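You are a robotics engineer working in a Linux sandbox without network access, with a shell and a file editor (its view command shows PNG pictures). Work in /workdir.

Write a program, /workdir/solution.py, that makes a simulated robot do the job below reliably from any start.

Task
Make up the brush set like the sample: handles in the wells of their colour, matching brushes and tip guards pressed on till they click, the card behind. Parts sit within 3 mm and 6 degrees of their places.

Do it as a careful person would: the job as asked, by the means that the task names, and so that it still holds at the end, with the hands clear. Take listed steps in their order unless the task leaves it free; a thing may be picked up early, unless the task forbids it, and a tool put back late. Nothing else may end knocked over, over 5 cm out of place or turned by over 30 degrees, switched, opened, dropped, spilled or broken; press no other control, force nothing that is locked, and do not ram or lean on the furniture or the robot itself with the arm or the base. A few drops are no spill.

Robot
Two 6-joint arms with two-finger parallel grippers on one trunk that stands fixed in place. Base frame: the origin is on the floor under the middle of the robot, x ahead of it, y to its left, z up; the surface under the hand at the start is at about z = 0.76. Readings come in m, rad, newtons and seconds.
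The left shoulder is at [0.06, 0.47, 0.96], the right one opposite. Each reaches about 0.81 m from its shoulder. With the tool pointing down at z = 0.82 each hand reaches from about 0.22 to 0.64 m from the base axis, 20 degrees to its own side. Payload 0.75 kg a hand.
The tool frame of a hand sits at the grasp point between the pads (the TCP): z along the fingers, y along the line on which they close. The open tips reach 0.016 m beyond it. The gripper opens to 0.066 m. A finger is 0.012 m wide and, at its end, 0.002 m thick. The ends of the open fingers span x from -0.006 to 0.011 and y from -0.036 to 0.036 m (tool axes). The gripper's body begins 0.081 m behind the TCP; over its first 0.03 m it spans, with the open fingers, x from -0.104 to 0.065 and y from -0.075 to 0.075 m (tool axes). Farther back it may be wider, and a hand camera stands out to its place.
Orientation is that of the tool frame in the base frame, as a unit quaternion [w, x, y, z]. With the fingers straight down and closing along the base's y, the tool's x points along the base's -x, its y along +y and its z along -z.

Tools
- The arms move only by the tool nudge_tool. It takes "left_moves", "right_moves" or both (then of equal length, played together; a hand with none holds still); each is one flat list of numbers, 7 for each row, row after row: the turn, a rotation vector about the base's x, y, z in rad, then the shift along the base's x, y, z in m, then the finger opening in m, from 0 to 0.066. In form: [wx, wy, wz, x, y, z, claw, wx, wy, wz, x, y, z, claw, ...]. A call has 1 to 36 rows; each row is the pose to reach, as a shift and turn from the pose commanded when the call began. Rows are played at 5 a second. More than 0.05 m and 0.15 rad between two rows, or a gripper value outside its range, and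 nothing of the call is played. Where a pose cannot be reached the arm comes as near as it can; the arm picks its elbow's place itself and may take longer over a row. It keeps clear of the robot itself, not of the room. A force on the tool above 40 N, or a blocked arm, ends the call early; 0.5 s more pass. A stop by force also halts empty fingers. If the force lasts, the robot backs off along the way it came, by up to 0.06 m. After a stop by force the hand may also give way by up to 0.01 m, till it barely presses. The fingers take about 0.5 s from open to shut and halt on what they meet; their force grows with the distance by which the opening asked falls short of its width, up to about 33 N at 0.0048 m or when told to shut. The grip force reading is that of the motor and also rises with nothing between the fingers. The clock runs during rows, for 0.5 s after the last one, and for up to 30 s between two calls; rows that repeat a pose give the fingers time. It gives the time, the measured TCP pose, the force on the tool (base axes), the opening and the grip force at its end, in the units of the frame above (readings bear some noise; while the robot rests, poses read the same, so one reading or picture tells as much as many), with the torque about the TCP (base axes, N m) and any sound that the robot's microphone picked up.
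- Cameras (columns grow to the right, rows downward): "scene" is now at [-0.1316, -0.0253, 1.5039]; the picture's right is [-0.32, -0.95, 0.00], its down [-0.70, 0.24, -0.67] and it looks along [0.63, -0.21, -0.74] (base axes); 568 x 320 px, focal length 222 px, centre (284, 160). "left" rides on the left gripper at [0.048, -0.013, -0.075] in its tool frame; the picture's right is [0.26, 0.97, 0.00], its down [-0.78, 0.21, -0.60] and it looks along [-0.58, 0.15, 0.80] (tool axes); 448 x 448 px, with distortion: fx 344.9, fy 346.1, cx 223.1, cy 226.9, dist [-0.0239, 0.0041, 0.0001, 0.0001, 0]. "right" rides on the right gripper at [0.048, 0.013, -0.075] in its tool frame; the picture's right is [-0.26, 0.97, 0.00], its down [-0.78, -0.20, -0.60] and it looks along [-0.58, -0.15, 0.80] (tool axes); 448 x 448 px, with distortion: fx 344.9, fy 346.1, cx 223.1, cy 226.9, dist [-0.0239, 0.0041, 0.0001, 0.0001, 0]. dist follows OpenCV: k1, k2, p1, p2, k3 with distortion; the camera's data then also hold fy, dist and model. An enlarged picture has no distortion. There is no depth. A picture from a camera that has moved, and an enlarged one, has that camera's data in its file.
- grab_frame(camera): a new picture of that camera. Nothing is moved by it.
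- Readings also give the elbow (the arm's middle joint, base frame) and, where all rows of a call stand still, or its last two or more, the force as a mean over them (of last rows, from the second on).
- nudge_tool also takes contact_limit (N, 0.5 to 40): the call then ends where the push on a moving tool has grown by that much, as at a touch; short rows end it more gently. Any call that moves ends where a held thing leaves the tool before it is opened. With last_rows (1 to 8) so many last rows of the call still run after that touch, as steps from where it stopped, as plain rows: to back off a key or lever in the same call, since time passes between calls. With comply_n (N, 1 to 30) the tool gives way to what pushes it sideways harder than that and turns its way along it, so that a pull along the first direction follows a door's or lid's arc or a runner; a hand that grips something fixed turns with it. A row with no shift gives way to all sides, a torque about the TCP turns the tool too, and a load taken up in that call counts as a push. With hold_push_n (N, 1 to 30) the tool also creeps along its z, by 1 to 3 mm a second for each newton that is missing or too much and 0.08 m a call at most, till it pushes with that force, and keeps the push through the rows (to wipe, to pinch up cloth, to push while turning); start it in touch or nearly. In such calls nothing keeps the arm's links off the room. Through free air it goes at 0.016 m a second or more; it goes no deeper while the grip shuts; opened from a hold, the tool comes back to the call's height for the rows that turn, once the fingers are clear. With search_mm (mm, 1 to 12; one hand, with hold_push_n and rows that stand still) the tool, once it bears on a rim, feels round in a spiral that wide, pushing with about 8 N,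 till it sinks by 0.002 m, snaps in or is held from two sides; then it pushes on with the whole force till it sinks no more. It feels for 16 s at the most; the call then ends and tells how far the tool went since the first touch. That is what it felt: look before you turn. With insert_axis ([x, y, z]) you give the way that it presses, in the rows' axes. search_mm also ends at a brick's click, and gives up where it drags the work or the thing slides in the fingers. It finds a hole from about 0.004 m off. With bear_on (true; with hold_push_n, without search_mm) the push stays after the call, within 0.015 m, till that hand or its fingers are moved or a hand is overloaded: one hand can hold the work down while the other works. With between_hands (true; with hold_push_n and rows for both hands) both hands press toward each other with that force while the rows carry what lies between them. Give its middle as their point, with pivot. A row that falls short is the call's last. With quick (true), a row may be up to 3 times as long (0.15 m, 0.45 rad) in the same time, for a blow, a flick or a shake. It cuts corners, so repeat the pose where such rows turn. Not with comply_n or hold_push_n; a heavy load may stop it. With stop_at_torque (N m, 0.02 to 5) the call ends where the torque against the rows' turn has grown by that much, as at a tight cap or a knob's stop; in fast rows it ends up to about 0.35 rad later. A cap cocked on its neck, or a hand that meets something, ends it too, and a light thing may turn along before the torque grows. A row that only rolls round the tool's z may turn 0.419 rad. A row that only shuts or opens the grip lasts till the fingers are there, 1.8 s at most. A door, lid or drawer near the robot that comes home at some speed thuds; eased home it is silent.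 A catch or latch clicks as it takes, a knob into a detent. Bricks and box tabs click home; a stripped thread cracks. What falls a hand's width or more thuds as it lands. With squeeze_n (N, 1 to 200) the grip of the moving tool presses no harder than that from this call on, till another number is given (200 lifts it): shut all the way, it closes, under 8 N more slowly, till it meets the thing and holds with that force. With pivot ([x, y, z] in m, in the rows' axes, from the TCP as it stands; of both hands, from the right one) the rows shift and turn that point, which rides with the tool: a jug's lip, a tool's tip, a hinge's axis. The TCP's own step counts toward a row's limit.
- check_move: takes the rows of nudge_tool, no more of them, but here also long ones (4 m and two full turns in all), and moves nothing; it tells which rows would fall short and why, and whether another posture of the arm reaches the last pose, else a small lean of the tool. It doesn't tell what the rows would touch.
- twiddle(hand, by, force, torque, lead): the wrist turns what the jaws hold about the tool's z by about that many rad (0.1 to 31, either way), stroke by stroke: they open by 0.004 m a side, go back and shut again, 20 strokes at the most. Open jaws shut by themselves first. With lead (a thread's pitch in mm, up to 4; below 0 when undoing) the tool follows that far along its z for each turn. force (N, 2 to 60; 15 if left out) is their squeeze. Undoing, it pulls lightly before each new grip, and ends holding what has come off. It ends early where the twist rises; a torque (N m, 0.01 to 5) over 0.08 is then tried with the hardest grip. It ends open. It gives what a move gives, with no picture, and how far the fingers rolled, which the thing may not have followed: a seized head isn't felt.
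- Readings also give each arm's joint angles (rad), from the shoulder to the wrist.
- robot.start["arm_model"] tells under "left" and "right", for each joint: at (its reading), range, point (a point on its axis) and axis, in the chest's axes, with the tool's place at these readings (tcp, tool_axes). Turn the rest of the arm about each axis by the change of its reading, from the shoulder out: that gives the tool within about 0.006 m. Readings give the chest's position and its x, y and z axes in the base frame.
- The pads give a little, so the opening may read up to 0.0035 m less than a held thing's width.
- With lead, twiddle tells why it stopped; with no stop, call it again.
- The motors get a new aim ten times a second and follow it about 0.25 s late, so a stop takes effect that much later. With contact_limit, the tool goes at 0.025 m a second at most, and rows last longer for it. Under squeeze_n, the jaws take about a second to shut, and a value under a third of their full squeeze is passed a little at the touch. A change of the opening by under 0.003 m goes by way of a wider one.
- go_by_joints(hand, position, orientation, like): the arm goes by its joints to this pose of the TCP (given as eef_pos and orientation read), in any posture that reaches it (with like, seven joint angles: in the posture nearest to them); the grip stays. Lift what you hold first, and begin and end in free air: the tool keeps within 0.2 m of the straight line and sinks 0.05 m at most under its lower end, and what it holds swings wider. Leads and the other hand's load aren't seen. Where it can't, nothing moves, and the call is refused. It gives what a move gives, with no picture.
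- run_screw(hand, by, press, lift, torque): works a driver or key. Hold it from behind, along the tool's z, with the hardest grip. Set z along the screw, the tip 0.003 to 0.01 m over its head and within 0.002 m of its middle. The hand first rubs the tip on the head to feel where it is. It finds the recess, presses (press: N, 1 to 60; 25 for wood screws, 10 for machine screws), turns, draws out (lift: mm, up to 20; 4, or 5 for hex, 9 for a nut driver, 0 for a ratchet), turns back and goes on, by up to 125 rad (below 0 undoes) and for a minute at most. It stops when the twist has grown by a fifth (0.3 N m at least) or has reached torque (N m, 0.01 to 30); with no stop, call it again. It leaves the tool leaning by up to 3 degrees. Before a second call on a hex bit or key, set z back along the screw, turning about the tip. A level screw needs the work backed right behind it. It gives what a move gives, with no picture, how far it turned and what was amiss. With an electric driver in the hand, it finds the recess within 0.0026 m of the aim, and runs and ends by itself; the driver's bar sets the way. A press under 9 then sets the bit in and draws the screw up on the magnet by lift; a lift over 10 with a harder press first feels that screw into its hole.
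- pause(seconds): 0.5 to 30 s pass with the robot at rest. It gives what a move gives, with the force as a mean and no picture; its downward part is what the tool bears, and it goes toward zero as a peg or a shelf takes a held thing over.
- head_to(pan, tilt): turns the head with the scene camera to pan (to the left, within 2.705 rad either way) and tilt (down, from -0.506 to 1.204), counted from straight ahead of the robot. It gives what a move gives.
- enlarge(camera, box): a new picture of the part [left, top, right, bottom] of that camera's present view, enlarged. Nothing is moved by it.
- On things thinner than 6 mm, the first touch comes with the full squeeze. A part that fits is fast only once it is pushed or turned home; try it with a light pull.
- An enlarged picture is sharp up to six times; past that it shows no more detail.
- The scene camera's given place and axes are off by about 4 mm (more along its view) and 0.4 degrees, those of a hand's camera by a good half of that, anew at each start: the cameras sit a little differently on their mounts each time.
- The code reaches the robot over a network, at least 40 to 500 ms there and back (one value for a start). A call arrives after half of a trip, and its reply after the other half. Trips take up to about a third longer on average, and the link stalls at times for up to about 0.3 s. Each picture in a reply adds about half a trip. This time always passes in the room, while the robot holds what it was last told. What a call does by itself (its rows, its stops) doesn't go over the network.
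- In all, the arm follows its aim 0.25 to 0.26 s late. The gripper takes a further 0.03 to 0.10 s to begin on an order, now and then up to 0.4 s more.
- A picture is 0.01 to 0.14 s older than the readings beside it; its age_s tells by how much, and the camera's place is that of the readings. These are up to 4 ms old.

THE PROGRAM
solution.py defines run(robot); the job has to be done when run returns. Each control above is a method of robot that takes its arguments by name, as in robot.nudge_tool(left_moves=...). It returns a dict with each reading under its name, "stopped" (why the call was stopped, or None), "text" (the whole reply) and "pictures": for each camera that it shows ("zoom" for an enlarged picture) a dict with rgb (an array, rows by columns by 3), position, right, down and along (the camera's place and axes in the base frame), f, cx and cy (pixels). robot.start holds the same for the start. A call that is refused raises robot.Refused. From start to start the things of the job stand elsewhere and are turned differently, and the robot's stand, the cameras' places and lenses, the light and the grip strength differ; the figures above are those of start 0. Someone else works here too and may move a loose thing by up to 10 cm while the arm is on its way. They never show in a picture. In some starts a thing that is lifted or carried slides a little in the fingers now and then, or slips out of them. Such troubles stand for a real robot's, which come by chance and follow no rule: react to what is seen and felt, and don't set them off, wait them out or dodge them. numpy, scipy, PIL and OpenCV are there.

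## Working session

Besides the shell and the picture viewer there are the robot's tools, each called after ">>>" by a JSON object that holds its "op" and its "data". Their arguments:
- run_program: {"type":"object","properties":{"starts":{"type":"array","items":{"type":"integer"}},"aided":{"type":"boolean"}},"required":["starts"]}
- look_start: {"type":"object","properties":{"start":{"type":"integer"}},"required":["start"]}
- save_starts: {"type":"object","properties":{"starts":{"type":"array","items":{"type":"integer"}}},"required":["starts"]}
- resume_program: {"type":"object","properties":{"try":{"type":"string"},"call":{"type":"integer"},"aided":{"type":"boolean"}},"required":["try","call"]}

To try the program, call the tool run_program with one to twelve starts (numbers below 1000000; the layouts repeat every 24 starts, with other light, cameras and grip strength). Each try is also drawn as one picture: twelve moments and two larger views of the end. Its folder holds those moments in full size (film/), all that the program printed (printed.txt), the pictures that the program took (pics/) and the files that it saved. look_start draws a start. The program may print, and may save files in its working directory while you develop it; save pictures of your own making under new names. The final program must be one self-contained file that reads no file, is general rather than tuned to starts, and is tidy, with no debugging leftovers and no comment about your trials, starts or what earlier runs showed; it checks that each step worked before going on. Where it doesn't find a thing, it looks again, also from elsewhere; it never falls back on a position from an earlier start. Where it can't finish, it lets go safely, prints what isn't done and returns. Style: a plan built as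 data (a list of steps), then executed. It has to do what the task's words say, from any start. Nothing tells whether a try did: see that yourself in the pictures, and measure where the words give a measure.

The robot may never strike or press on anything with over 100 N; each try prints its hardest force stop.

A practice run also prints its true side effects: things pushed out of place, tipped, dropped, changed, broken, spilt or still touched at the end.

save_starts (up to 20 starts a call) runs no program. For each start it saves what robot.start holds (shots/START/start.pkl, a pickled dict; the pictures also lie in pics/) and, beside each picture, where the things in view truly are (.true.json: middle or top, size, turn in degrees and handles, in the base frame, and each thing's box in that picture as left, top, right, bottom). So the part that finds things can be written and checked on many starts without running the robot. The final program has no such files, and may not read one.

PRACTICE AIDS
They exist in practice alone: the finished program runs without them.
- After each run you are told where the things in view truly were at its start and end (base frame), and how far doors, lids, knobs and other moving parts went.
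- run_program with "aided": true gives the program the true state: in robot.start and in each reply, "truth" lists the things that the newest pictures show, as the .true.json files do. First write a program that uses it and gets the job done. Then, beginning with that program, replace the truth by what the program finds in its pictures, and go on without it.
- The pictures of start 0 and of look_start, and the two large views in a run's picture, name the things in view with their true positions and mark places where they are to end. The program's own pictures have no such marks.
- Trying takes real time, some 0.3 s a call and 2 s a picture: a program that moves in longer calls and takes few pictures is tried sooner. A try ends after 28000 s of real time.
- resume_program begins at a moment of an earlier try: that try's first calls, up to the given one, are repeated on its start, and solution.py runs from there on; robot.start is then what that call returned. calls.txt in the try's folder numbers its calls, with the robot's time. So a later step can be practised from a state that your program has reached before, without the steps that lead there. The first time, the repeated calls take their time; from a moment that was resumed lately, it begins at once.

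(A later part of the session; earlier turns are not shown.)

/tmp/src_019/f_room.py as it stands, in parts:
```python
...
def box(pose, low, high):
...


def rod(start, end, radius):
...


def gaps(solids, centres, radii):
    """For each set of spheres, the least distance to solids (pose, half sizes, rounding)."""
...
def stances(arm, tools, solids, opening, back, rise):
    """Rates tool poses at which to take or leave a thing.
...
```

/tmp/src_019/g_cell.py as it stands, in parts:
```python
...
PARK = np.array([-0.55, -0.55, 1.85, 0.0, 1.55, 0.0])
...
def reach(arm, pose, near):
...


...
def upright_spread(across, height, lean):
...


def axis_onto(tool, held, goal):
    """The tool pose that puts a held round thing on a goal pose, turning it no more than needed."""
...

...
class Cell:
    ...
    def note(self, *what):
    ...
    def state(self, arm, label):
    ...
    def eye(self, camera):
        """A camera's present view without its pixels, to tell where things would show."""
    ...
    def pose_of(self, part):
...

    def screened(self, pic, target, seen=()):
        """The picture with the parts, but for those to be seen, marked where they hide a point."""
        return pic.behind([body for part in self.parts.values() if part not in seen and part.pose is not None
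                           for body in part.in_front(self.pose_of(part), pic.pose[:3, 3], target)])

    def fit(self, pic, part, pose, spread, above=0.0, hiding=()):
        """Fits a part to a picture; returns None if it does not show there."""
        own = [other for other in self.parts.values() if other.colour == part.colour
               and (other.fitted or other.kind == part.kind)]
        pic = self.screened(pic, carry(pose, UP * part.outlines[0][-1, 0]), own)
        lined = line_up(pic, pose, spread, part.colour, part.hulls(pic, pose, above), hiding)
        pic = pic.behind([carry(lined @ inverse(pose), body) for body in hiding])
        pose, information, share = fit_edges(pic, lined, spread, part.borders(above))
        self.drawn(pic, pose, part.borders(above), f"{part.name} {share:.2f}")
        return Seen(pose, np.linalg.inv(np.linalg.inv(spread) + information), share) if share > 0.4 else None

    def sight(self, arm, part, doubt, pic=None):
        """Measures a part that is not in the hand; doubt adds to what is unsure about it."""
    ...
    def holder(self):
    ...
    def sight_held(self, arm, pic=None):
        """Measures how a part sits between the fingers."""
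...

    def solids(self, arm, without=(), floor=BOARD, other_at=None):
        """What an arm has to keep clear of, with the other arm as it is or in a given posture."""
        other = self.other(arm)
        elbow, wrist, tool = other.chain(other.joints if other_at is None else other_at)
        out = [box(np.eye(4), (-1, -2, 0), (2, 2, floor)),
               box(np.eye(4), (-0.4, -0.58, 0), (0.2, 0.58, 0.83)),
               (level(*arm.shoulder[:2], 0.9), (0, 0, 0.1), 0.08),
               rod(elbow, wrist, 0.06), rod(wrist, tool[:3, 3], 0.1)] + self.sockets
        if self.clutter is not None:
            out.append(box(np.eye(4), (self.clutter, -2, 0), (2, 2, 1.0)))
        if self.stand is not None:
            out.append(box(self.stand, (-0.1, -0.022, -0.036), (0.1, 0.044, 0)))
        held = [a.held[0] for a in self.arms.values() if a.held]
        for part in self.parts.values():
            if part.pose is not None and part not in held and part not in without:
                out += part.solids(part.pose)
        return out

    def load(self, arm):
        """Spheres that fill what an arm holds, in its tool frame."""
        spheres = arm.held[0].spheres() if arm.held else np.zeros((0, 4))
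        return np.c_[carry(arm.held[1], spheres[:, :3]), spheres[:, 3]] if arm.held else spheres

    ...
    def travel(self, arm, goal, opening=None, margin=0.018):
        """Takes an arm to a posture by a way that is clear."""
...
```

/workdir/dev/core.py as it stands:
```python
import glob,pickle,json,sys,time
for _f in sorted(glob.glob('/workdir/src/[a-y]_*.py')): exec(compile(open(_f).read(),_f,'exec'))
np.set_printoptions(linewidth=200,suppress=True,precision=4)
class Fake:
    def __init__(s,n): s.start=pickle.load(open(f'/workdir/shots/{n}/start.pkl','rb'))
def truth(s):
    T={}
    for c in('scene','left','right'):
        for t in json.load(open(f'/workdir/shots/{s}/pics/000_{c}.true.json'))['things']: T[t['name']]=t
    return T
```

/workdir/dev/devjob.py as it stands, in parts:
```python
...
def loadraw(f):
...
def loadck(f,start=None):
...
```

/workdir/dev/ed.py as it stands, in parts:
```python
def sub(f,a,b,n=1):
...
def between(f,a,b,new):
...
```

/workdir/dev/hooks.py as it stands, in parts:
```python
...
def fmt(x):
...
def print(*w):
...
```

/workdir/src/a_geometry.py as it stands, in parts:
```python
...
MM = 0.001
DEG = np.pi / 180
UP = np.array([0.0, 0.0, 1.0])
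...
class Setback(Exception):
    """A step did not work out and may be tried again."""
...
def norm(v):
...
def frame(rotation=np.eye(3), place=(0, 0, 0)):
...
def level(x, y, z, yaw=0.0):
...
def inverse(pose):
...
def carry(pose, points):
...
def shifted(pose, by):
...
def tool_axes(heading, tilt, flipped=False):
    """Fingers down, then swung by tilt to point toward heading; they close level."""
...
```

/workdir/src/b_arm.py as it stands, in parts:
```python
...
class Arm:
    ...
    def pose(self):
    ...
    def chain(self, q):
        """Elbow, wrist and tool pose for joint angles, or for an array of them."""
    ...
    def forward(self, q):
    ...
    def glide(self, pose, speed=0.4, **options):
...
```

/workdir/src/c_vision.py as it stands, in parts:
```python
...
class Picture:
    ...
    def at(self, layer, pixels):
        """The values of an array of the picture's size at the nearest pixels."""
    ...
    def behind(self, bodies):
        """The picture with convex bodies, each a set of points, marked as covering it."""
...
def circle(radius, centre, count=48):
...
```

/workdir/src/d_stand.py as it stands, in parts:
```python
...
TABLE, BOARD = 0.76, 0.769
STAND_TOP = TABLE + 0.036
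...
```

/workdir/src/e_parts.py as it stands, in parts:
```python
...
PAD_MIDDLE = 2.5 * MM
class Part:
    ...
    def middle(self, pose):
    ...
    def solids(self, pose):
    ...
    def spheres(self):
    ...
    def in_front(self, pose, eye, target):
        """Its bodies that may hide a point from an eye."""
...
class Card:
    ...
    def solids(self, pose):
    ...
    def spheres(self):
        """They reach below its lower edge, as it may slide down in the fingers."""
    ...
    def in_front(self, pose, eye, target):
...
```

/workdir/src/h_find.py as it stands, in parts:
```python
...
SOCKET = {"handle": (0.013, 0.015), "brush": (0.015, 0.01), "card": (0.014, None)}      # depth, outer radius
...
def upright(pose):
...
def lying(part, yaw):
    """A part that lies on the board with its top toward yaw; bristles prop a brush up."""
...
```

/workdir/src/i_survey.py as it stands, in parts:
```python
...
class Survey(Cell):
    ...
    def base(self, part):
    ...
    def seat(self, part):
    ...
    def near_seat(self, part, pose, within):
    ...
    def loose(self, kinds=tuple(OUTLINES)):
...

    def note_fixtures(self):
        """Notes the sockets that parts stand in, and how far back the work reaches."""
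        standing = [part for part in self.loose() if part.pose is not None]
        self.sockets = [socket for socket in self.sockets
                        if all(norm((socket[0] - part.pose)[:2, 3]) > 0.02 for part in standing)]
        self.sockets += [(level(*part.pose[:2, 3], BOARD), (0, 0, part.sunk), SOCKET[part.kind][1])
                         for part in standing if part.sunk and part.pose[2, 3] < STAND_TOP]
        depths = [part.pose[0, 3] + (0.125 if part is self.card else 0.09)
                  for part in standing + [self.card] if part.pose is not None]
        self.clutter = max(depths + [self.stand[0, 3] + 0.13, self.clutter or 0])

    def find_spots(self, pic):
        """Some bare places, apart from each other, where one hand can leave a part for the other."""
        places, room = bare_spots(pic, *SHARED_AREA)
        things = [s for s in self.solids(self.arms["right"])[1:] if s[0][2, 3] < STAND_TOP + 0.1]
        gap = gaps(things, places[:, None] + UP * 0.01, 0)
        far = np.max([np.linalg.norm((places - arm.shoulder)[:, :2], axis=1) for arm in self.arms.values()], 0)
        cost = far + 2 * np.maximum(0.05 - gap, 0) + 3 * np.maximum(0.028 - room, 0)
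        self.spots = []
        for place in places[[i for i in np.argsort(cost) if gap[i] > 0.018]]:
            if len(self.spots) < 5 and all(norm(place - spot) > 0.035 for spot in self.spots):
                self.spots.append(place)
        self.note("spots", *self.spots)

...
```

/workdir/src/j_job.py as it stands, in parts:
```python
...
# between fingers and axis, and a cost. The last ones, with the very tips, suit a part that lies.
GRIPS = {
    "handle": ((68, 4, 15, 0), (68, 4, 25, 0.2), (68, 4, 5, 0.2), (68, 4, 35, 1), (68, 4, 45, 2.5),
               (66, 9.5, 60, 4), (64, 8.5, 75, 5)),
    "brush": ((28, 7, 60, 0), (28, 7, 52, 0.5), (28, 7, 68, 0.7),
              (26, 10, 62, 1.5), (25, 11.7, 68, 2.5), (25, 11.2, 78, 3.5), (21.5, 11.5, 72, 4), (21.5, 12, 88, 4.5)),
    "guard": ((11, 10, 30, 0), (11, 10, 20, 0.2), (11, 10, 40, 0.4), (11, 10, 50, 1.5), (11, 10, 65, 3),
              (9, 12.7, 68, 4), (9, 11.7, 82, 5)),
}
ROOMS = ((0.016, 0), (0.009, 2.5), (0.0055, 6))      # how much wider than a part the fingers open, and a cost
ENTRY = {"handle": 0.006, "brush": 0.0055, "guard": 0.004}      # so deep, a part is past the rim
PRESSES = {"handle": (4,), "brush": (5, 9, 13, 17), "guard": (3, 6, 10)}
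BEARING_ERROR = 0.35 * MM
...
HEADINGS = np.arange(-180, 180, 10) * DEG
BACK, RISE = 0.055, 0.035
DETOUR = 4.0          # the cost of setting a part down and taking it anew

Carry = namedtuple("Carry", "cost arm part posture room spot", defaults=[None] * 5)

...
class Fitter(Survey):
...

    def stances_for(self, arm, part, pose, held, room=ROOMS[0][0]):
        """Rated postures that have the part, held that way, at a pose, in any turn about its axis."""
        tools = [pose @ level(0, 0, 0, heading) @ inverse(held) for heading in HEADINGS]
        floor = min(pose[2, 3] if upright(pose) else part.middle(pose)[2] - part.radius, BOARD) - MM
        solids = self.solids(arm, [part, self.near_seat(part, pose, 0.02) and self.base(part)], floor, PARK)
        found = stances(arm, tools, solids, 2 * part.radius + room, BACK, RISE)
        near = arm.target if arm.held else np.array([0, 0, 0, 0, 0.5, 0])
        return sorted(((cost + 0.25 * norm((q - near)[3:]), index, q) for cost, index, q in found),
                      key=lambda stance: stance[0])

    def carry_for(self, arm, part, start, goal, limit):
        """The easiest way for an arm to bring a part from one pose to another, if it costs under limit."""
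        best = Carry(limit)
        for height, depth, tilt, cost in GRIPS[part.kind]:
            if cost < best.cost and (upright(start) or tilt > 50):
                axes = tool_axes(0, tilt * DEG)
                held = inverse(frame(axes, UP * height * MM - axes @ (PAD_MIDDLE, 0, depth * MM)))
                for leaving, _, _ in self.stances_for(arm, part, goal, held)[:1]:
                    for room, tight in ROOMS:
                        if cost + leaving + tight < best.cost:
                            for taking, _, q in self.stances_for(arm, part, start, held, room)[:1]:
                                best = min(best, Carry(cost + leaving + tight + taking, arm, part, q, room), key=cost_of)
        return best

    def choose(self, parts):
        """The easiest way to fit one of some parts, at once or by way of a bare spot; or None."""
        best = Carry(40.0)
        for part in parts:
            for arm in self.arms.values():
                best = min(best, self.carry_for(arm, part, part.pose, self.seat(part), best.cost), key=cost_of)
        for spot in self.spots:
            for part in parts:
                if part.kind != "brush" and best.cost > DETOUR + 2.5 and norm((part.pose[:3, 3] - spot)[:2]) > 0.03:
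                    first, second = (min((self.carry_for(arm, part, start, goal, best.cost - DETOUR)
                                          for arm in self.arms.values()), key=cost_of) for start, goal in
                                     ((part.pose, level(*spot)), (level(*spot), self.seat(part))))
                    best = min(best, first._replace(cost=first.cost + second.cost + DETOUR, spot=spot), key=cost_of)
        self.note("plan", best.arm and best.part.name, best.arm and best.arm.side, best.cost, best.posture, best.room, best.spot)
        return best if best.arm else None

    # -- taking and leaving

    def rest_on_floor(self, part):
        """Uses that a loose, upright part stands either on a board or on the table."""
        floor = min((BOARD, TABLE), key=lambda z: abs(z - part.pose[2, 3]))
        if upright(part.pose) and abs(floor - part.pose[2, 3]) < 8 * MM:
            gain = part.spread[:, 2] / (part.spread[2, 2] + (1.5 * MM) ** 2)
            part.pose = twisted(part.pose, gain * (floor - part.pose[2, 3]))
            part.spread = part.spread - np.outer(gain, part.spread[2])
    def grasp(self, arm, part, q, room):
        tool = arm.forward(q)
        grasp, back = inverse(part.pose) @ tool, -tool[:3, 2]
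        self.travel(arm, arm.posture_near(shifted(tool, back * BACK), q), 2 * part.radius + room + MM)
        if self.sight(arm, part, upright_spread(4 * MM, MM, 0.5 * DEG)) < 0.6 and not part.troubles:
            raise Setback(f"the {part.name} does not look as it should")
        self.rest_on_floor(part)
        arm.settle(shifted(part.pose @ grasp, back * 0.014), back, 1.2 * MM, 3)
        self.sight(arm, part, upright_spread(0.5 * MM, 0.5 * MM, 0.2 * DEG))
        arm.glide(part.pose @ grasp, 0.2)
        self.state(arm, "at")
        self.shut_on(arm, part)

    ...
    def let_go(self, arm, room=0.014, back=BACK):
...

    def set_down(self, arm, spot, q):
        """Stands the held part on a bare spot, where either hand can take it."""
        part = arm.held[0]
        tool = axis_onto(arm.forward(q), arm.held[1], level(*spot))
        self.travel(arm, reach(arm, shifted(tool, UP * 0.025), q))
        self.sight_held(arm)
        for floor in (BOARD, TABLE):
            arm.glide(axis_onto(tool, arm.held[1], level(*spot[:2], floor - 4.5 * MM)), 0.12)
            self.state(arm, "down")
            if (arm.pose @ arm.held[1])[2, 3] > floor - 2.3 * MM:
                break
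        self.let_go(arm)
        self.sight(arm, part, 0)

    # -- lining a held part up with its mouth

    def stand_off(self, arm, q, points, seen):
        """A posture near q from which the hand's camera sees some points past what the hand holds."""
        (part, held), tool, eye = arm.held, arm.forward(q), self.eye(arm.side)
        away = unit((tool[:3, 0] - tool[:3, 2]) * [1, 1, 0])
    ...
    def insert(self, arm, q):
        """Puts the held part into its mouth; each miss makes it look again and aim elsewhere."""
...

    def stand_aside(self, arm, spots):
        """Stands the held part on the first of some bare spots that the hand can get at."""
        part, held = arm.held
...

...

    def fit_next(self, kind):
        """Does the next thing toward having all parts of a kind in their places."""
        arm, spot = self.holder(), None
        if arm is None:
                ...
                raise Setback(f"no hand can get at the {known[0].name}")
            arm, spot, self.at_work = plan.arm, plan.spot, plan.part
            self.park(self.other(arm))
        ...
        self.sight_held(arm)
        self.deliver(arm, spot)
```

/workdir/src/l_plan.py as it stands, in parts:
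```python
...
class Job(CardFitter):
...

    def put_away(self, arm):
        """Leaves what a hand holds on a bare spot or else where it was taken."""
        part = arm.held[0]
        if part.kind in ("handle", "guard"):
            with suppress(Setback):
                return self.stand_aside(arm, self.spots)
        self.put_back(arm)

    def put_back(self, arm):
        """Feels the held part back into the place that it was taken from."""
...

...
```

View /workdir/v.png

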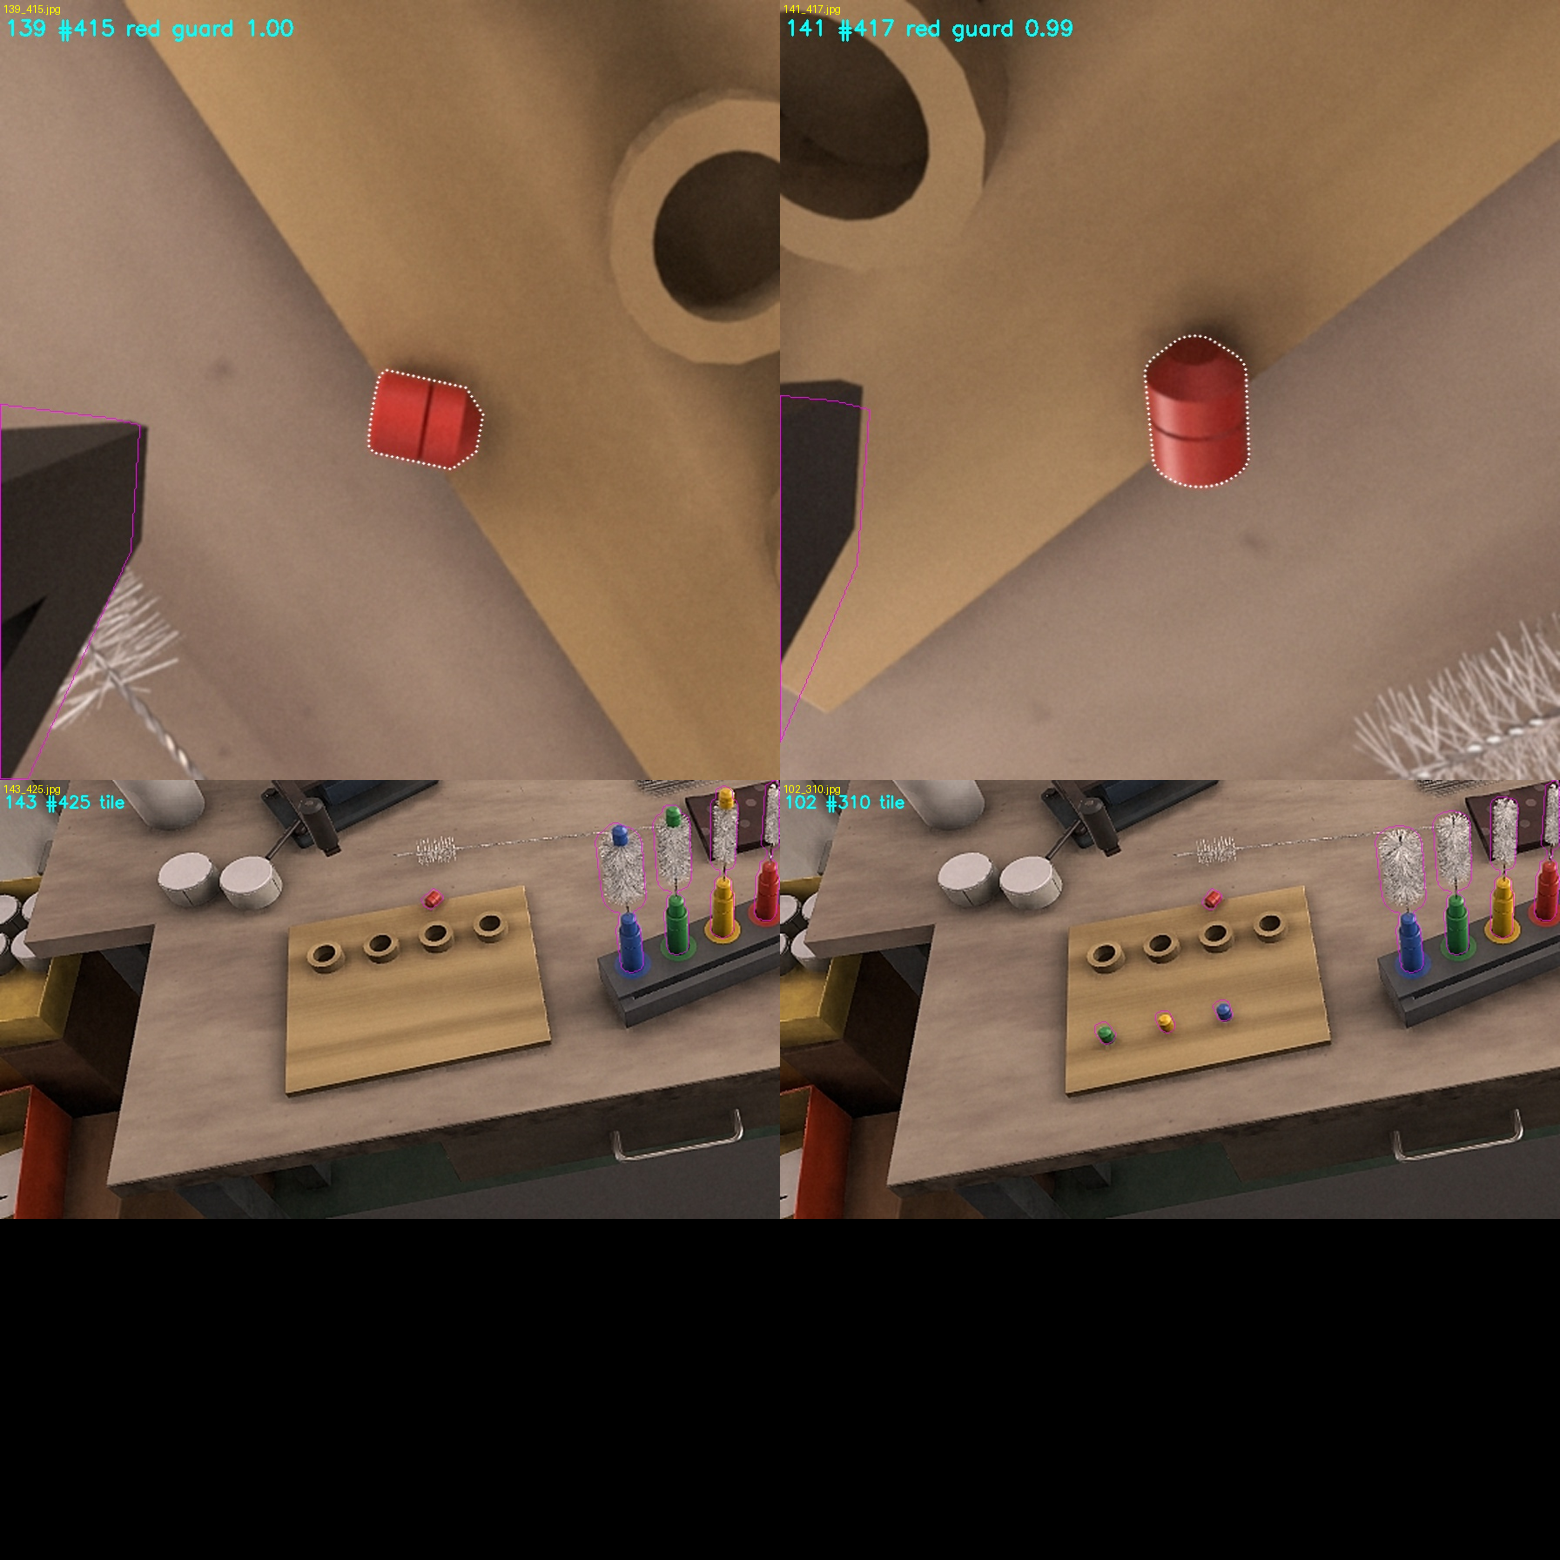

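```bash
cd /workdir/dev; cat > t46.py <<'E'
from devjob import *
j=loadck('/workdir/runs/022_start59/ck_417.pkl'); p=j.parts['guard','red']
print(p.pose.round(3),j.clutter,[s[0][:2,3] for s in j.sockets])
for clutter in (j.clutter,0.65,2):
  j.clutter=clutter
  for arm in j.arms.values():
    for height,depth,tilt,cost in GRIPS['guard']+((8,11.5,90,0),(8,11.5,105,0)):
        if tilt<=50: continue
        axes = tool_axes(0, tilt * DEG)
        held = inverse(frame(axes, UP * height * MM - axes @ (PAD_MIDDLE, 0, depth * MM)))
        f=lambda pose,room=0.009: [round(c,1) for c,_,_ in j.stances_for(arm,p,pose,held,room)[:2]]
        print(clutter,arm.side,tilt,'take',f(p.pose),'seat',f(j.seat(p)),'spot',f(level(*j.spots[0])))
E
python3 t46.py
```

```text
[[-0.003 -0.666 -0.746  0.547]
 [-0.011 -0.746  0.666  0.132]
 [-1.     0.011 -0.005  0.776]
 [ 0.     0.     0.     1.   ]] 0.6398210440497402 [array([0.4947, 0.132 ]), array([0.4904, 0.24  ]), array([0.4975, 0.0774]), array([0.4949, 0.1862]), array([ 0.3617, -0.3791]), array([ 0.3562, -0.4862]), array([ 0.3647, -0.3253]), array([ 0.3591, -0.4332])]
0.6398210440497402 right 65 take [] seat [np.float64(0.8), np.float64(0.8)] spot []
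0.6398210440497402 right 68 take [] seat [np.float64(0.7), np.float64(0.7)] spot []
0.6398210440497402 right 82 take [] seat [np.float64(0.3), np.float64(0.4)] spot []
0.6398210440497402 right 90 take [] seat [np.float64(0.4), np.float64(0.4)] spot []
0.6398210440497402 right 105 take [] seat [np.float64(1.3), np.float64(1.4)] spot []
0.6398210440497402 left 65 take [np.float64(2.0), np.float64(2.3)] seat [] spot []
0.6398210440497402 left 68 take [np.float64(1.1), np.float64(1.5)] seat [] spot []
0.6398210440497402 left 82 take [np.float64(1.8), np.float64(1.9)] seat [] spot []
0.6398210440497402 left 90 take [np.float64(4.2), np.float64(4.6)] seat [] spot []
0.6398210440497402 left 105 take [] seat [] spot []
0.65 right 65 take [] seat [np.float64(0.8), np.float64(0.8)] spot []
0.65 right 68 take [] seat [np.float64(0.7), np.float64(0.7)] spot []
0.65 right 82 take [] seat [np.float64(0.3), np.float64(0.4)] spot []
0.65 right 90 take [] seat [np.float64(0.4), np.float64(0.4)] spot []
0.65 right 105 take [] seat [np.float64(1.3), np.float64(1.4)] spot []
0.65 left 65 take [np.float64(2.0), np.float64(2.3)] seat [] spot []
0.65 left 68 take [np.float64(1.1), np.float64(1.5)] seat [] spot []
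0.65 left 82 take [np.float64(1.8), np.float64(1.9)] seat [] spot []
0.65 left 90 take [np.float64(4.1), np.float64(4.5)] seat [] spot []
0.65 left 105 take [] seat [] spot []
2 right 65 take [] seat [np.float64(0.8), np.float64(0.8)] spot []
2 right 68 take [] seat [np.float64(0.7), np.float64(0.7)] spot []
2 right 82 take [] seat [np.float64(0.3), np.float64(0.4)] spot []
2 right 90 take [] seat [np.float64(0.4), np.float64(0.4)] spot []
2 right 105 take [] seat [np.float64(1.3), np.float64(1.4)] spot []
2 left 65 take [np.float64(2.0), np.float64(2.3)] seat [] spot []
2 left 68 take [np.float64(1.1), np.float64(1.5)] seat [] spot []
2 left 82 take [np.float64(1.8), np.float64(1.9)] seat [] spot []
2 left 90 take [np.float64(4.1), np.float64(4.5)] seat [] spot []
2 left 105 take [] seat [] spot []
```

```bash
cd /workdir/dev; cat > t47.py <<'E'
from devjob import *
import time
kind=sys.argv[1]; rng=np.random.default_rng(1); N=int(sys.argv[2]); tot=[]
for d in sorted(glob.glob('/workdir/runs/022_start*')):
    L=open(d+'/log.txt').read()
    ms=[m for m in re.finditer(r'#(\d+) plan (\w+) '+kind,L)]; m=ms[rng.integers(3)]
    j=loadck(f'{d}/ck_{m[1]}.pkl'); j.note=lambda *w:None
    for a in j.arms.values(): a.target=PARK; a.held=None
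    p=j.parts[kind,m[2]]; p.pose=None; out=[]
    for k in range(N):
        while True:
            pose=shifted(lying(p,rng.uniform(0,6.28)),np.array([rng.uniform(.25,.56),rng.uniform(-.45,.25),-0.009*rng.integers(2)]))
            s=p.spheres()
            if gaps(j.solids(j.arms['left'],[p])[5:],carry(pose,s[:,:3])[None],s[:,3])[0]>0: break
        p.pose=pose; p.sunk=0; t=time.time(); plan=j.choose([p]); t=time.time()-t
        gap=gaps(j.solids(j.arms['left'],[p])[5:],carry(pose,UP*{'guard':.008,'handle':.066,'brush':.025}[kind])[None,None],0)[0]
        tot.append(plan is not None)
        out.append(('%.0f'%plan.cost+('*' if plan.spot is not None else '')) if plan else 'X(%.2f,%.2f,y%d,gap%d)'%(*pose[:2,3],np.arctan2(pose[1,2],pose[0,2])/DEG,gap/MM))
        out[-1]+='/%.0fs'%t if t>3 else ''
    print(d[-2:],m[2],*out,flush=True)
print(kind,np.mean(tot))
E
(python3 t47.py guard 5 > a.txt; python3 t47.py brush 5 >> a.txt) & python3 t47.py handle 5 > b.txt; wait; cat a.txt b.txt
```

```text
48 red 12/8s 13/8s 11/8s 10/8s 6
49 yellow X(0.48,-0.25,y94,gap42)/8s 9/8s 8/7s X(0.41,-0.37,y-11,gap44)/9s 11/9s
52 yellow 10/9s X(0.51,-0.03,y-129,gap38)/9s 6 6 6
55 yellow X(0.40,-0.26,y-44,gap63)/7s 7/4s 11/5s X(0.53,0.13,y-117,gap63)/6s 7/4s
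58 yellow X(0.51,-0.41,y76,gap27)/11s 10/8s 9/8s 6 8/7s
59 red 8/5s 6 X(0.49,0.04,y92,gap17)/7s X(0.43,0.14,y164,gap21)/8s X(0.36,-0.14,y-98,gap15)/8s
60 red X(0.31,-0.25,y39,gap42)/11s 9/9s X(0.40,-0.30,y27,gap32)/11s X(0.49,-0.24,y-177,gap69)/11s X(0.41,-0.35,y-83,gap39)/11s
63 red X(0.34,0.14,y144,gap23)/10s 6 X(0.51,-0.18,y83,gap47)/10s X(0.47,-0.08,y-135,gap62)/8s X(0.37,0.21,y111,gap47)/10s
67 red X(0.49,-0.20,y-4,gap46)/9s X(0.39,-0.30,y-90,gap27)/9s 6 X(0.51,-0.03,y94,gap37)/9s 9/9s
69 red 6 8/6s 14/7s X(0.49,-0.08,y-165,gap18)/7s 11/7s
70 yellow 10/9s 9/8s 6 X(0.55,0.11,y-15,gap14)/7s X(0.54,-0.43,y-55,gap22)/9s
71 red 6 8/7s X(0.45,-0.03,y-93,gap55)/7s 7/5s 10/9s
guard 0.6
48 red X(0.38,0.13,y112,gap17) 10 7 6 X(0.33,0.08,y73,gap18)
49 green 8/3s 8 3 6 3
52 yellow 10 3 9 7 12
55 green 4 3 6 3 4
58 yellow 7/3s 6/3s 7 12 6
59 yellow 6 8 9 7 X(0.26,-0.37,y-22,gap71)
60 blue 4 X(0.34,-0.38,y95,gap21)/3s 5 8 4
63 yellow X(0.28,0.20,y150,gap79) X(0.29,-0.37,y-136,gap40)/3s X(0.45,-0.02,y33,gap34) 5 5
67 blue 4 12 X(0.31,-0.28,y-134,gap9) X(0.49,-0.26,y76,gap53) X(0.41,-0.24,y-31,gap45)
69 green 5 16 4 10 12
70 green 10/3s 5/4s 4 6/3s 10/3s
71 yellow 7 5 6 9 6
brush 0.8333333333333334
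48 green X(0.29,0.21,y-18,gap14)/10s 10/8s X(0.26,0.08,y-162,gap169)/12s 8/6s X(0.29,-0.17,y163,gap82)/13s
49 yellow 16/9s 14/8s X(0.51,-0.09,y93,gap61)/7s 7/4s 9/6s
52 blue X(0.40,-0.26,y-44,gap18)/10s 7/3s X(0.55,-0.34,y-70,gap27)/8s X(0.46,0.19,y8,gap24)/9s X(0.45,-0.28,y-41,gap41)/9s
55 red 10/6s X(0.30,-0.19,y-62,gap105)/8s 8/4s X(0.56,-0.28,y70,gap29)/6s 8/5s
58 red 7 X(0.28,-0.31,y132,gap113)/8s 9/3s 6 X(0.27,-0.11,y-179,gap164)/10s
59 blue X(0.41,0.10,y47,gap31)/10s X(0.41,-0.35,y-83,gap45)/10s X(0.37,-0.24,y-12,gap36)/9s X(0.48,-0.32,y44,gap71)/8s 9/8s
60 green X(0.44,0.04,y-9,gap41)/7s 10/8s X(0.56,0.08,y72,gap26)/9s X(0.26,-0.10,y-178,gap140)/11s 15*/8s
63 red 10/5s 7 X(0.29,-0.29,y171,gap137)/7s X(0.37,0.10,y-157,gap15)/6s X(0.48,-0.03,y-50,gap47)/7s
67 red X(0.42,0.09,y-13,gap64)/8s X(0.26,-0.32,y-139,gap94)/11s 9/5s 6 X(0.33,-0.26,y-144,gap23)/9s
69 blue X(0.48,0.01,y35,gap46)/6s X(0.26,-0.15,y-141,gap170)/9s X(0.27,-0.38,y-62,gap45)/7s 9/6s X(0.44,-0.43,y-132,gap41)/8s
70 blue X(0.53,0.02,y-76,gap19)/8s 7/6s 6 9/6s 8/7s
71 green X(0.27,-0.30,y23,gap66)/8s X(0.55,-0.45,y49,gap30)/6s X(0.27,-0.26,y24,gap33)/7s X(0.33,-0.25,y-70,gap23)/8s 5
handle 0.43333333333333335
```

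```bash
cd /workdir/dev; cp ../src/j_job.py old_j_job.txt; cat > /tmp/e2.py <<'E'
import sys; sys.path.insert(0,'/workdir/dev')
from ed import *
f='src/j_job.py'
between(f,'GRIPS = {','ROOMS =','''GRIPS = {
    "handle": ((68, 4, 15, 0), (68, 4, 25, 0.2), (68, 4, 5, 0.2), (68, 4, 35, 1), (68, 4, 45, 2.5),
               (68, 9, 51, 3.5), (66, 9.5, 60, 4), (64, 8.5, 75, 5), (64, 7.5, 90, 6),
               (35, 9, 65, 7), (35, 7.5, 90, 7), (35, 9, 115, 7)),
    "brush": ((28, 7, 60, 0), (28, 7, 52, 0.5), (28, 7, 68, 0.7),
              (26, 10, 62, 1.5), (25, 11.7, 68, 2.5), (25, 11.2, 78, 3.5), (21.5, 11.5, 72, 4),
              (21.5, 12, 88, 4.5), (21.5, 12, 110, 7)),
    "guard": ((11, 10, 30, 0), (11, 10, 20, 0.2), (11, 10, 40, 0.4), (11, 10, 50, 1.5), (11, 10, 65, 3),
              (9, 12.7, 68, 4), (9, 13.2, 55, 4.5), (9, 11.7, 82, 5), (7, 11.7, 98, 7), (6, 12.7, 115, 7)),
}
''')
sub(f,'"cost arm part posture room spot"','"cost arm part posture room rest"')
between(f,'    def stances_for(','    # -- taking and leaving','''    def stances_for(self, arm, part, pose, held, room=ROOMS[0][0]):
        """Rated postures that have the part, held that way, at a pose, in any turn about its axis.

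        Where a part has given trouble more than once, each try favours other turns.
        """
        tools = [pose @ level(0, 0, 0, heading) @ inverse(held) for heading in HEADINGS]
        floor = min(pose[2, 3] if upright(pose) else part.middle(pose)[2] - part.radius, BOARD) - MM
        solids = self.solids(arm, [part, self.near_seat(part, pose, 0.02) and self.base(part)], floor, PARK)
        near = arm.target if arm.held else np.array([0, 0, 0, 0, 0.5, 0])
        whim = np.clip(part.troubles - 1, 0, 2) * (1 + np.cos(3 * HEADINGS + 2.4 * part.troubles))
        return sorted(((cost + 0.25 * norm((q - near)[3:]) + whim[index], q) for cost, index, q in
                       stances(arm, tools, solids, 2 * part.radius + room, BACK, RISE)), key=cost_of)

    def carry_for(self, part, start, goal, limit):
        """The easiest way to bring a part from one pose to another, if it costs under limit."""
        best = Carry(limit)
        for arm, (height, depth, tilt, cost) in product(self.arms.values(), GRIPS[part.kind]):
            if cost < best.cost and (upright(start) or tilt > 50):
                axes = tool_axes(0, tilt * DEG)
                held = inverse(frame(axes, UP * height * MM - axes @ (PAD_MIDDLE, 0, depth * MM)))
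                for (leaving, _), (room, tight) in product(self.stances_for(arm, part, goal, held)[:1], ROOMS):
                    if cost + leaving + tight < best.cost:
                        for taking, q in self.stances_for(arm, part, start, held, room)[:1]:
                            best = min(best, Carry(cost + leaving + tight + taking, arm, part, q, room), key=cost_of)
        return best

    def rests(self, part, standing):
        """Poses in which a part may stand, or else lie, on the bare spots."""
        if standing:
            poses = [level(*spot) for spot in self.spots if part.kind != "brush"]
        else:
            poses = [lying(part, yaw * DEG) for yaw in (180, 135, 225, 90, 270, 45, 315, 0)]
            poses = [shifted(pose, (spot - part.middle(pose)) * (1, 1, 0)) for spot in self.spots for pose in poses]
        spheres, things = part.spheres(), self.things([part])
        return [pose for pose in poses if gaps(things, carry(pose, spheres[None, :, :3]), spheres[:, 3]) > 5 * MM]

    def detour(self, part, rest, limit):
        """The easiest way to bring a part to a rest, with the cost of fitting it from there."""
        second = self.carry_for(part, rest, self.seat(part), limit - DETOUR)
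        first = self.carry_for(part, part.pose, rest, limit - DETOUR - second.cost)
        return first._replace(cost=first.cost + second.cost + DETOUR, rest=rest) if first.arm else Carry(limit)

    def choose(self, parts):
        """The easiest way to fit one of some parts, at once or by way of a bare spot; or None."""
        best = Carry(45.0)
        for part in parts:
            best = min(best, self.carry_for(part, part.pose, self.seat(part), best.cost), key=cost_of)
        for standing, good_enough in ((True, DETOUR + 2.5), (False, DETOUR + 16)):
            for part in parts:
                for rest in self.rests(part, standing):
                    if best.cost > good_enough and norm((part.pose - rest)[:2, 3]) > 0.03:
                        best = min(best, self.detour(part, rest, best.cost), key=cost_of)
        self.note("plan", best.arm and best.part.name, best.arm and best.arm.side, best.cost, best.posture, best.room, best.rest is not None and best.rest[:3, 2:].T)
        return best if best.arm else None

''')
between(f,'    def set_down(','    # -- lining a held','''    def set_down(self, arm, rest, q):
        """Leaves the held part at rest on a board or, if it meets none there, on the table."""
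        part = arm.held[0]
        tool = axis_onto(arm.forward(q), arm.held[1], rest)
        self.travel(arm, reach(arm, shifted(tool, UP * 0.025), q))
        self.sight_held(arm)
        for lower in (0, BOARD - TABLE):
            arm.glide(axis_onto(tool, arm.held[1], shifted(rest, -UP * (lower + 4.5 * MM))), 0.12)
            self.state(arm, "down")
            if (rest - arm.pose @ arm.held[1])[2, 3] < lower + 2.3 * MM:
                break
        self.let_go(arm)
        self.sight(arm, part, 0)

''')
between(f,'    def stand_aside(','    def fit_next(','''    def set_aside(self, arm, planned=None):
        """Leaves the held part in a planned rest or else in the first one that the hand can get at."""
        part, held = arm.held
        for rest in [planned] * (planned is not None) + self.rests(part, True) + self.rests(part, False):
            for _, q in self.stances_for(arm, part, rest, held)[:1]:
                return self.set_down(arm, rest, q)
        raise Setback(f"the {arm.side} hand cannot bring the {part.name} anywhere")

    def deliver(self, arm, rest):
        """Brings the held part into its place or, if that is planned or has to be, to a bare spot."""
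        part, held = arm.held
        direct = self.stances_for(arm, part, self.seat(part), held)
        if rest is None and direct and direct[0][0] < 30:
            self.insert(arm, direct[0][1])
        else:
            self.set_aside(arm, rest)

''')
sub(f,'arm, spot = self.holder(), None','arm, rest = self.holder(), None')
sub(f,'arm, spot, self.at_work = plan.arm, plan.spot, plan.part','arm, rest, self.at_work = plan.arm, plan.rest, plan.part')
sub(f,'self.deliver(arm, spot)','self.deliver(arm, rest)')
f='src/l_plan.py'
between(f,'    def put_away(','    def put_back(','''    def put_away(self, arm):
        """Leaves what a hand holds on a bare spot or, if it cannot stand there, where it was taken."""
        if arm.held[0].kind in ("handle", "guard"):
            with suppress(Setback):
                self.set_aside(arm)
        if arm.held:
            self.put_back(arm)

''')
f='src/g_cell.py'
between(f,'    def solids(','    def load(','''    def things(self, without=()):
        """The solids of the stand, the sockets and the parts that are not in a hand."""
        out = list(self.sockets)
        if self.stand is not None:
            out.append(box(self.stand, (-0.1, -0.022, -0.036), (0.1, 0.044, 0)))
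        held = [arm.held[0] for arm in self.arms.values() if arm.held]
        for part in self.parts.values():
            if part.pose is not None and part not in held and part not in without:
                out += part.solids(part.pose)
        return out

    def solids(self, arm, without=(), floor=BOARD, other_at=None):
        """What an arm has to keep clear of, with the other arm as it is or in a given posture."""
        other = self.other(arm)
        elbow, wrist, tool = other.chain(other.joints if other_at is None else other_at)
        out = [box(np.eye(4), (-1, -2, 0), (2, 2, floor)),
               box(np.eye(4), (-0.4, -0.58, 0), (0.2, 0.58, 0.83)),
               (level(*arm.shoulder[:2], 0.9), (0, 0, 0.1), 0.08),
               rod(elbow, wrist, 0.06), rod(wrist, tool[:3, 3], 0.1)]
        if self.clutter is not None:
            out.append(box(np.eye(4), (self.clutter, -2, 0), (2, 2, 1.0)))
        return out + self.things(without)

''')
E
python3 /tmp/e2.py; sed -i 's/plan.spot/plan.rest/' t47.py; grep -n "def carry" -A6 ../src/a_geometry.py; grep -n "solids(self.arms" ../src/*.py
(python3 t47.py guard 5 > a.txt; python3 t47.py brush 5 >> a.txt) & python3 t47.py handle 5 > b.txt; wait; cat a.txt b.txt
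```

```text
83:def carry(pose, points):
84-    return np.asarray(points, float) @ pose[:3, :3].T + pose[:3, 3]
85-
86-
87-def shifted(pose, by):
88-    return frame(pose[:3, :3], pose[:3, 3] + by)
89-
../src/i_survey.py:161:        things = [s for s in self.solids(self.arms["right"])[1:] if s[0][2, 3] < STAND_TOP + 0.1]
Still running in the background as job /tmp/bash_jobs.1000/74d9d1f046e7 (pid 8513).
```

```bash
cd /workdir/dev; cat a.txt b.txt
```

```text
48 red 10*/8s 12*/9s 11/8s 10/7s 6
49 yellow X(0.48,-0.25,y94,gap42)/94s 9/6s 8/5s 9/6s 11/7s
52 yellow 10/9s X(0.51,-0.03,y-129,gap38)/102s 6 6 6
55 yellow 9/5s 7 9/4s 19*/11s 7/4s
58 yellow X(0.51,-0.41,y76,gap27)/93s 9/7s 9/7s 6 8/6s
59 red 8/4s 6 18*/11s 17*/11s 11/7s
60 red X(0.31,-0.25,y39,gap42)/74s 9/7s 8/7s 12/10s X(0.41,-0.35,y-83,gap39)/78s
63 red 19*/28s 6 X(0.51,-0.18,y83,gap47)/72s X(0.47,-0.08,y-135,gap62)/64s 11*/9s
67 red X(0.49,-0.20,y-4,gap46)/111s 25/104s 6 X(0.51,-0.03,y94,gap37)/91s 9/7s
69 red 6 6 9/5s X(0.49,-0.08,y-165,gap18)/110s 11/9s
48 green 14*/12s 10/9s 19*/52s 8/5s 20*/21s
49 yellow 16/11s 14/11s 24*/44s 7/5s 8/5s
52 blue X(0.40,-0.26,y-44,gap18)/119s 7 X(0.55,-0.34,y-70,gap27)/110s X(0.46,0.19,y8,gap24)/104s X(0.45,-0.28,y-41,gap41)/124s
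55 red 10/7s 19*/16s 8/4s X(0.56,-0.28,y70,gap29)/55s 8/5s
58 red 7 19*/14s 9/4s 6 19*/21s
59 blue 23*/82s X(0.41,-0.35,y-83,gap45)/89s 17*/16s X(0.48,-0.32,y44,gap71)/78s 9/5s
```

```bash
cd /workdir/dev; kill -- -$(cat /tmp/bash_jobs.1000/74d9d1f046e7/pid) 2>/dev/null; cat > /tmp/e3.py <<'E'
import sys; sys.path.insert(0,'/workdir/dev')
from ed import *
f='src/j_job.py'
sub(f,'''        for standing, good_enough in ((True, DETOUR + 2.5), (False, DETOUR + 16)):
            for part in parts:
                for rest in self.rests(part, standing):
''','''        for (standing, good_enough), part in product(((True, DETOUR + 2.5), (False, DETOUR + 16)), parts):
            if best.cost > good_enough and self.carry_for(part, part.pose, part.pose, 2 * best.cost).arm:
                for rest in self.rests(part, standing):
''')
sub(f,'''        arm.glide(part.pose @ grasp, 0.2)
        self.state(arm, "at")
''','''        self.note_socket(part)
        arm.glide(part.pose @ grasp, 0.2)
        self.state(arm, "at")
''')
f='src/i_survey.py'
between(f,'    def note_fixtures(','    def find_spots(','''    def note_socket(self, part):
        """Notes whether there is a socket where a part stands."""
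        if part.kind in SOCKET and upright(part.pose) and part.pose[2, 3] < STAND_TOP:
            self.sockets = [socket for socket in self.sockets if norm((socket[0] - part.pose)[:2, 3]) > 0.02]
            if part.sunk:
                self.sockets.append((level(*part.pose[:2, 3], BOARD), (0, 0, part.sunk), SOCKET[part.kind][1]))

    def note_fixtures(self):
        """Notes the sockets that parts stand in, and how far back the work reaches."""
        standing = [part for part in self.loose() if part.pose is not None]
        for part in standing:
            self.note_socket(part)
        depths = [part.pose[0, 3] + (0.125 if part is self.card else 0.09)
                  for part in standing + [self.card] if part.pose is not None]
        self.clutter = max(depths + [self.stand[0, 3] + 0.13, self.clutter or 0])

''')
sub(f,'''        things = [s for s in self.solids(self.arms["right"])[1:] if s[0][2, 3] < STAND_TOP + 0.1]
        gap = gaps(things, places[:, None] + UP * 0.01, 0)
''','''        gap = gaps(self.things(), places[:, None] + UP * 0.01, 0)
''')
f='src/g_cell.py'
between(f,'    def screened(','    def fit(','''    def screened(self, pic, target, seen=()):
        """The picture with the sockets and the parts, but for those to be seen, marked where they hide a point."""
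        eye = pic.pose[:3, 3]
        bodies = [body for part in self.parts.values() if part not in seen and part.pose is not None
                  for body in part.in_front(self.pose_of(part), eye, target)]
        for pose, (_, _, height), radius in self.sockets:
            place = pose[:2, 3]
            if norm(place - target[:2]) > radius and norm(place - eye[:2]) < norm((target - eye)[:2]):
                bodies.append(carry(pose, np.vstack([circle(radius + MM, UP * z, 12) for z in (0, height + MM)])))
        return pic.behind(bodies)

''')
E
python3 /tmp/e3.py; cat > t48.py <<'E'
from devjob import *
j=loadck('/workdir/runs/022_start67/ck_398.pkl'); p=j.parts['guard','yellow']; print([fmt(s[0][:3,3]) for s in j.sockets]); ims=[]
def drawn(pic,pose,b,label):
    im=pic.rgb.copy(); im[pic.covered>0]//=2; cv2.putText(im,label,(5,30),0,.8,(0,255,255),2); ims.append(cv2.resize(im,(400,400)))
j.drawn=drawn
for f in ('153_398','154_400','168_428','169_431'):
    pic,pose,l=loadraw(f'/workdir/runs/022_start67/raw/{f}.pkl'); s=j.fit(pic,p,p.pose,p.spread+upright_spread(4*MM,MM,.5*DEG)); print(l,s and (s.share,fmt(s.pose[:3,3])))
cv2.imwrite('/workdir/v.png',np.hstack(ims)[...,::-1])
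j=loadck('/workdir/runs/022_start59/ck_417.pkl'); t=time.time(); j.choose([j.parts['guard','red']]); print(time.time()-t)
E
python3 t48.py
```

```text
['[0.3991,0.1270,0.7690]', '[0.3951,0.2345,0.7690]', '[0.4017,0.0727,0.7690]', '[0.4000,0.1815,0.7690]', '[0.3145,-0.3613,0.7690]', '[0.3232,-0.4683,0.7690]', '[0.3101,-0.3079,0.7690]', '[0.3192,-0.4155,0.7690]']
yellow guard 0.46 (0.717391304347826, '[0.3902,0.2097,0.7709]')
yellow guard 0.31 (0.5490196078431373, '[0.3902,0.2102,0.7706]')
yellow guard 0.41 (0.6981132075471698, '[0.3897,0.2104,0.7708]')
yellow guard 0.30 (0.5217391304347826, '[0.3897,0.2107,0.7702]')
plan red guard left 13.93 [0.5,0.7,1.6,0.9,0.4,2.2] 0.009 [0.0,0.0,1.0,0.3,0.0,0.8]
7.363312244415283
```

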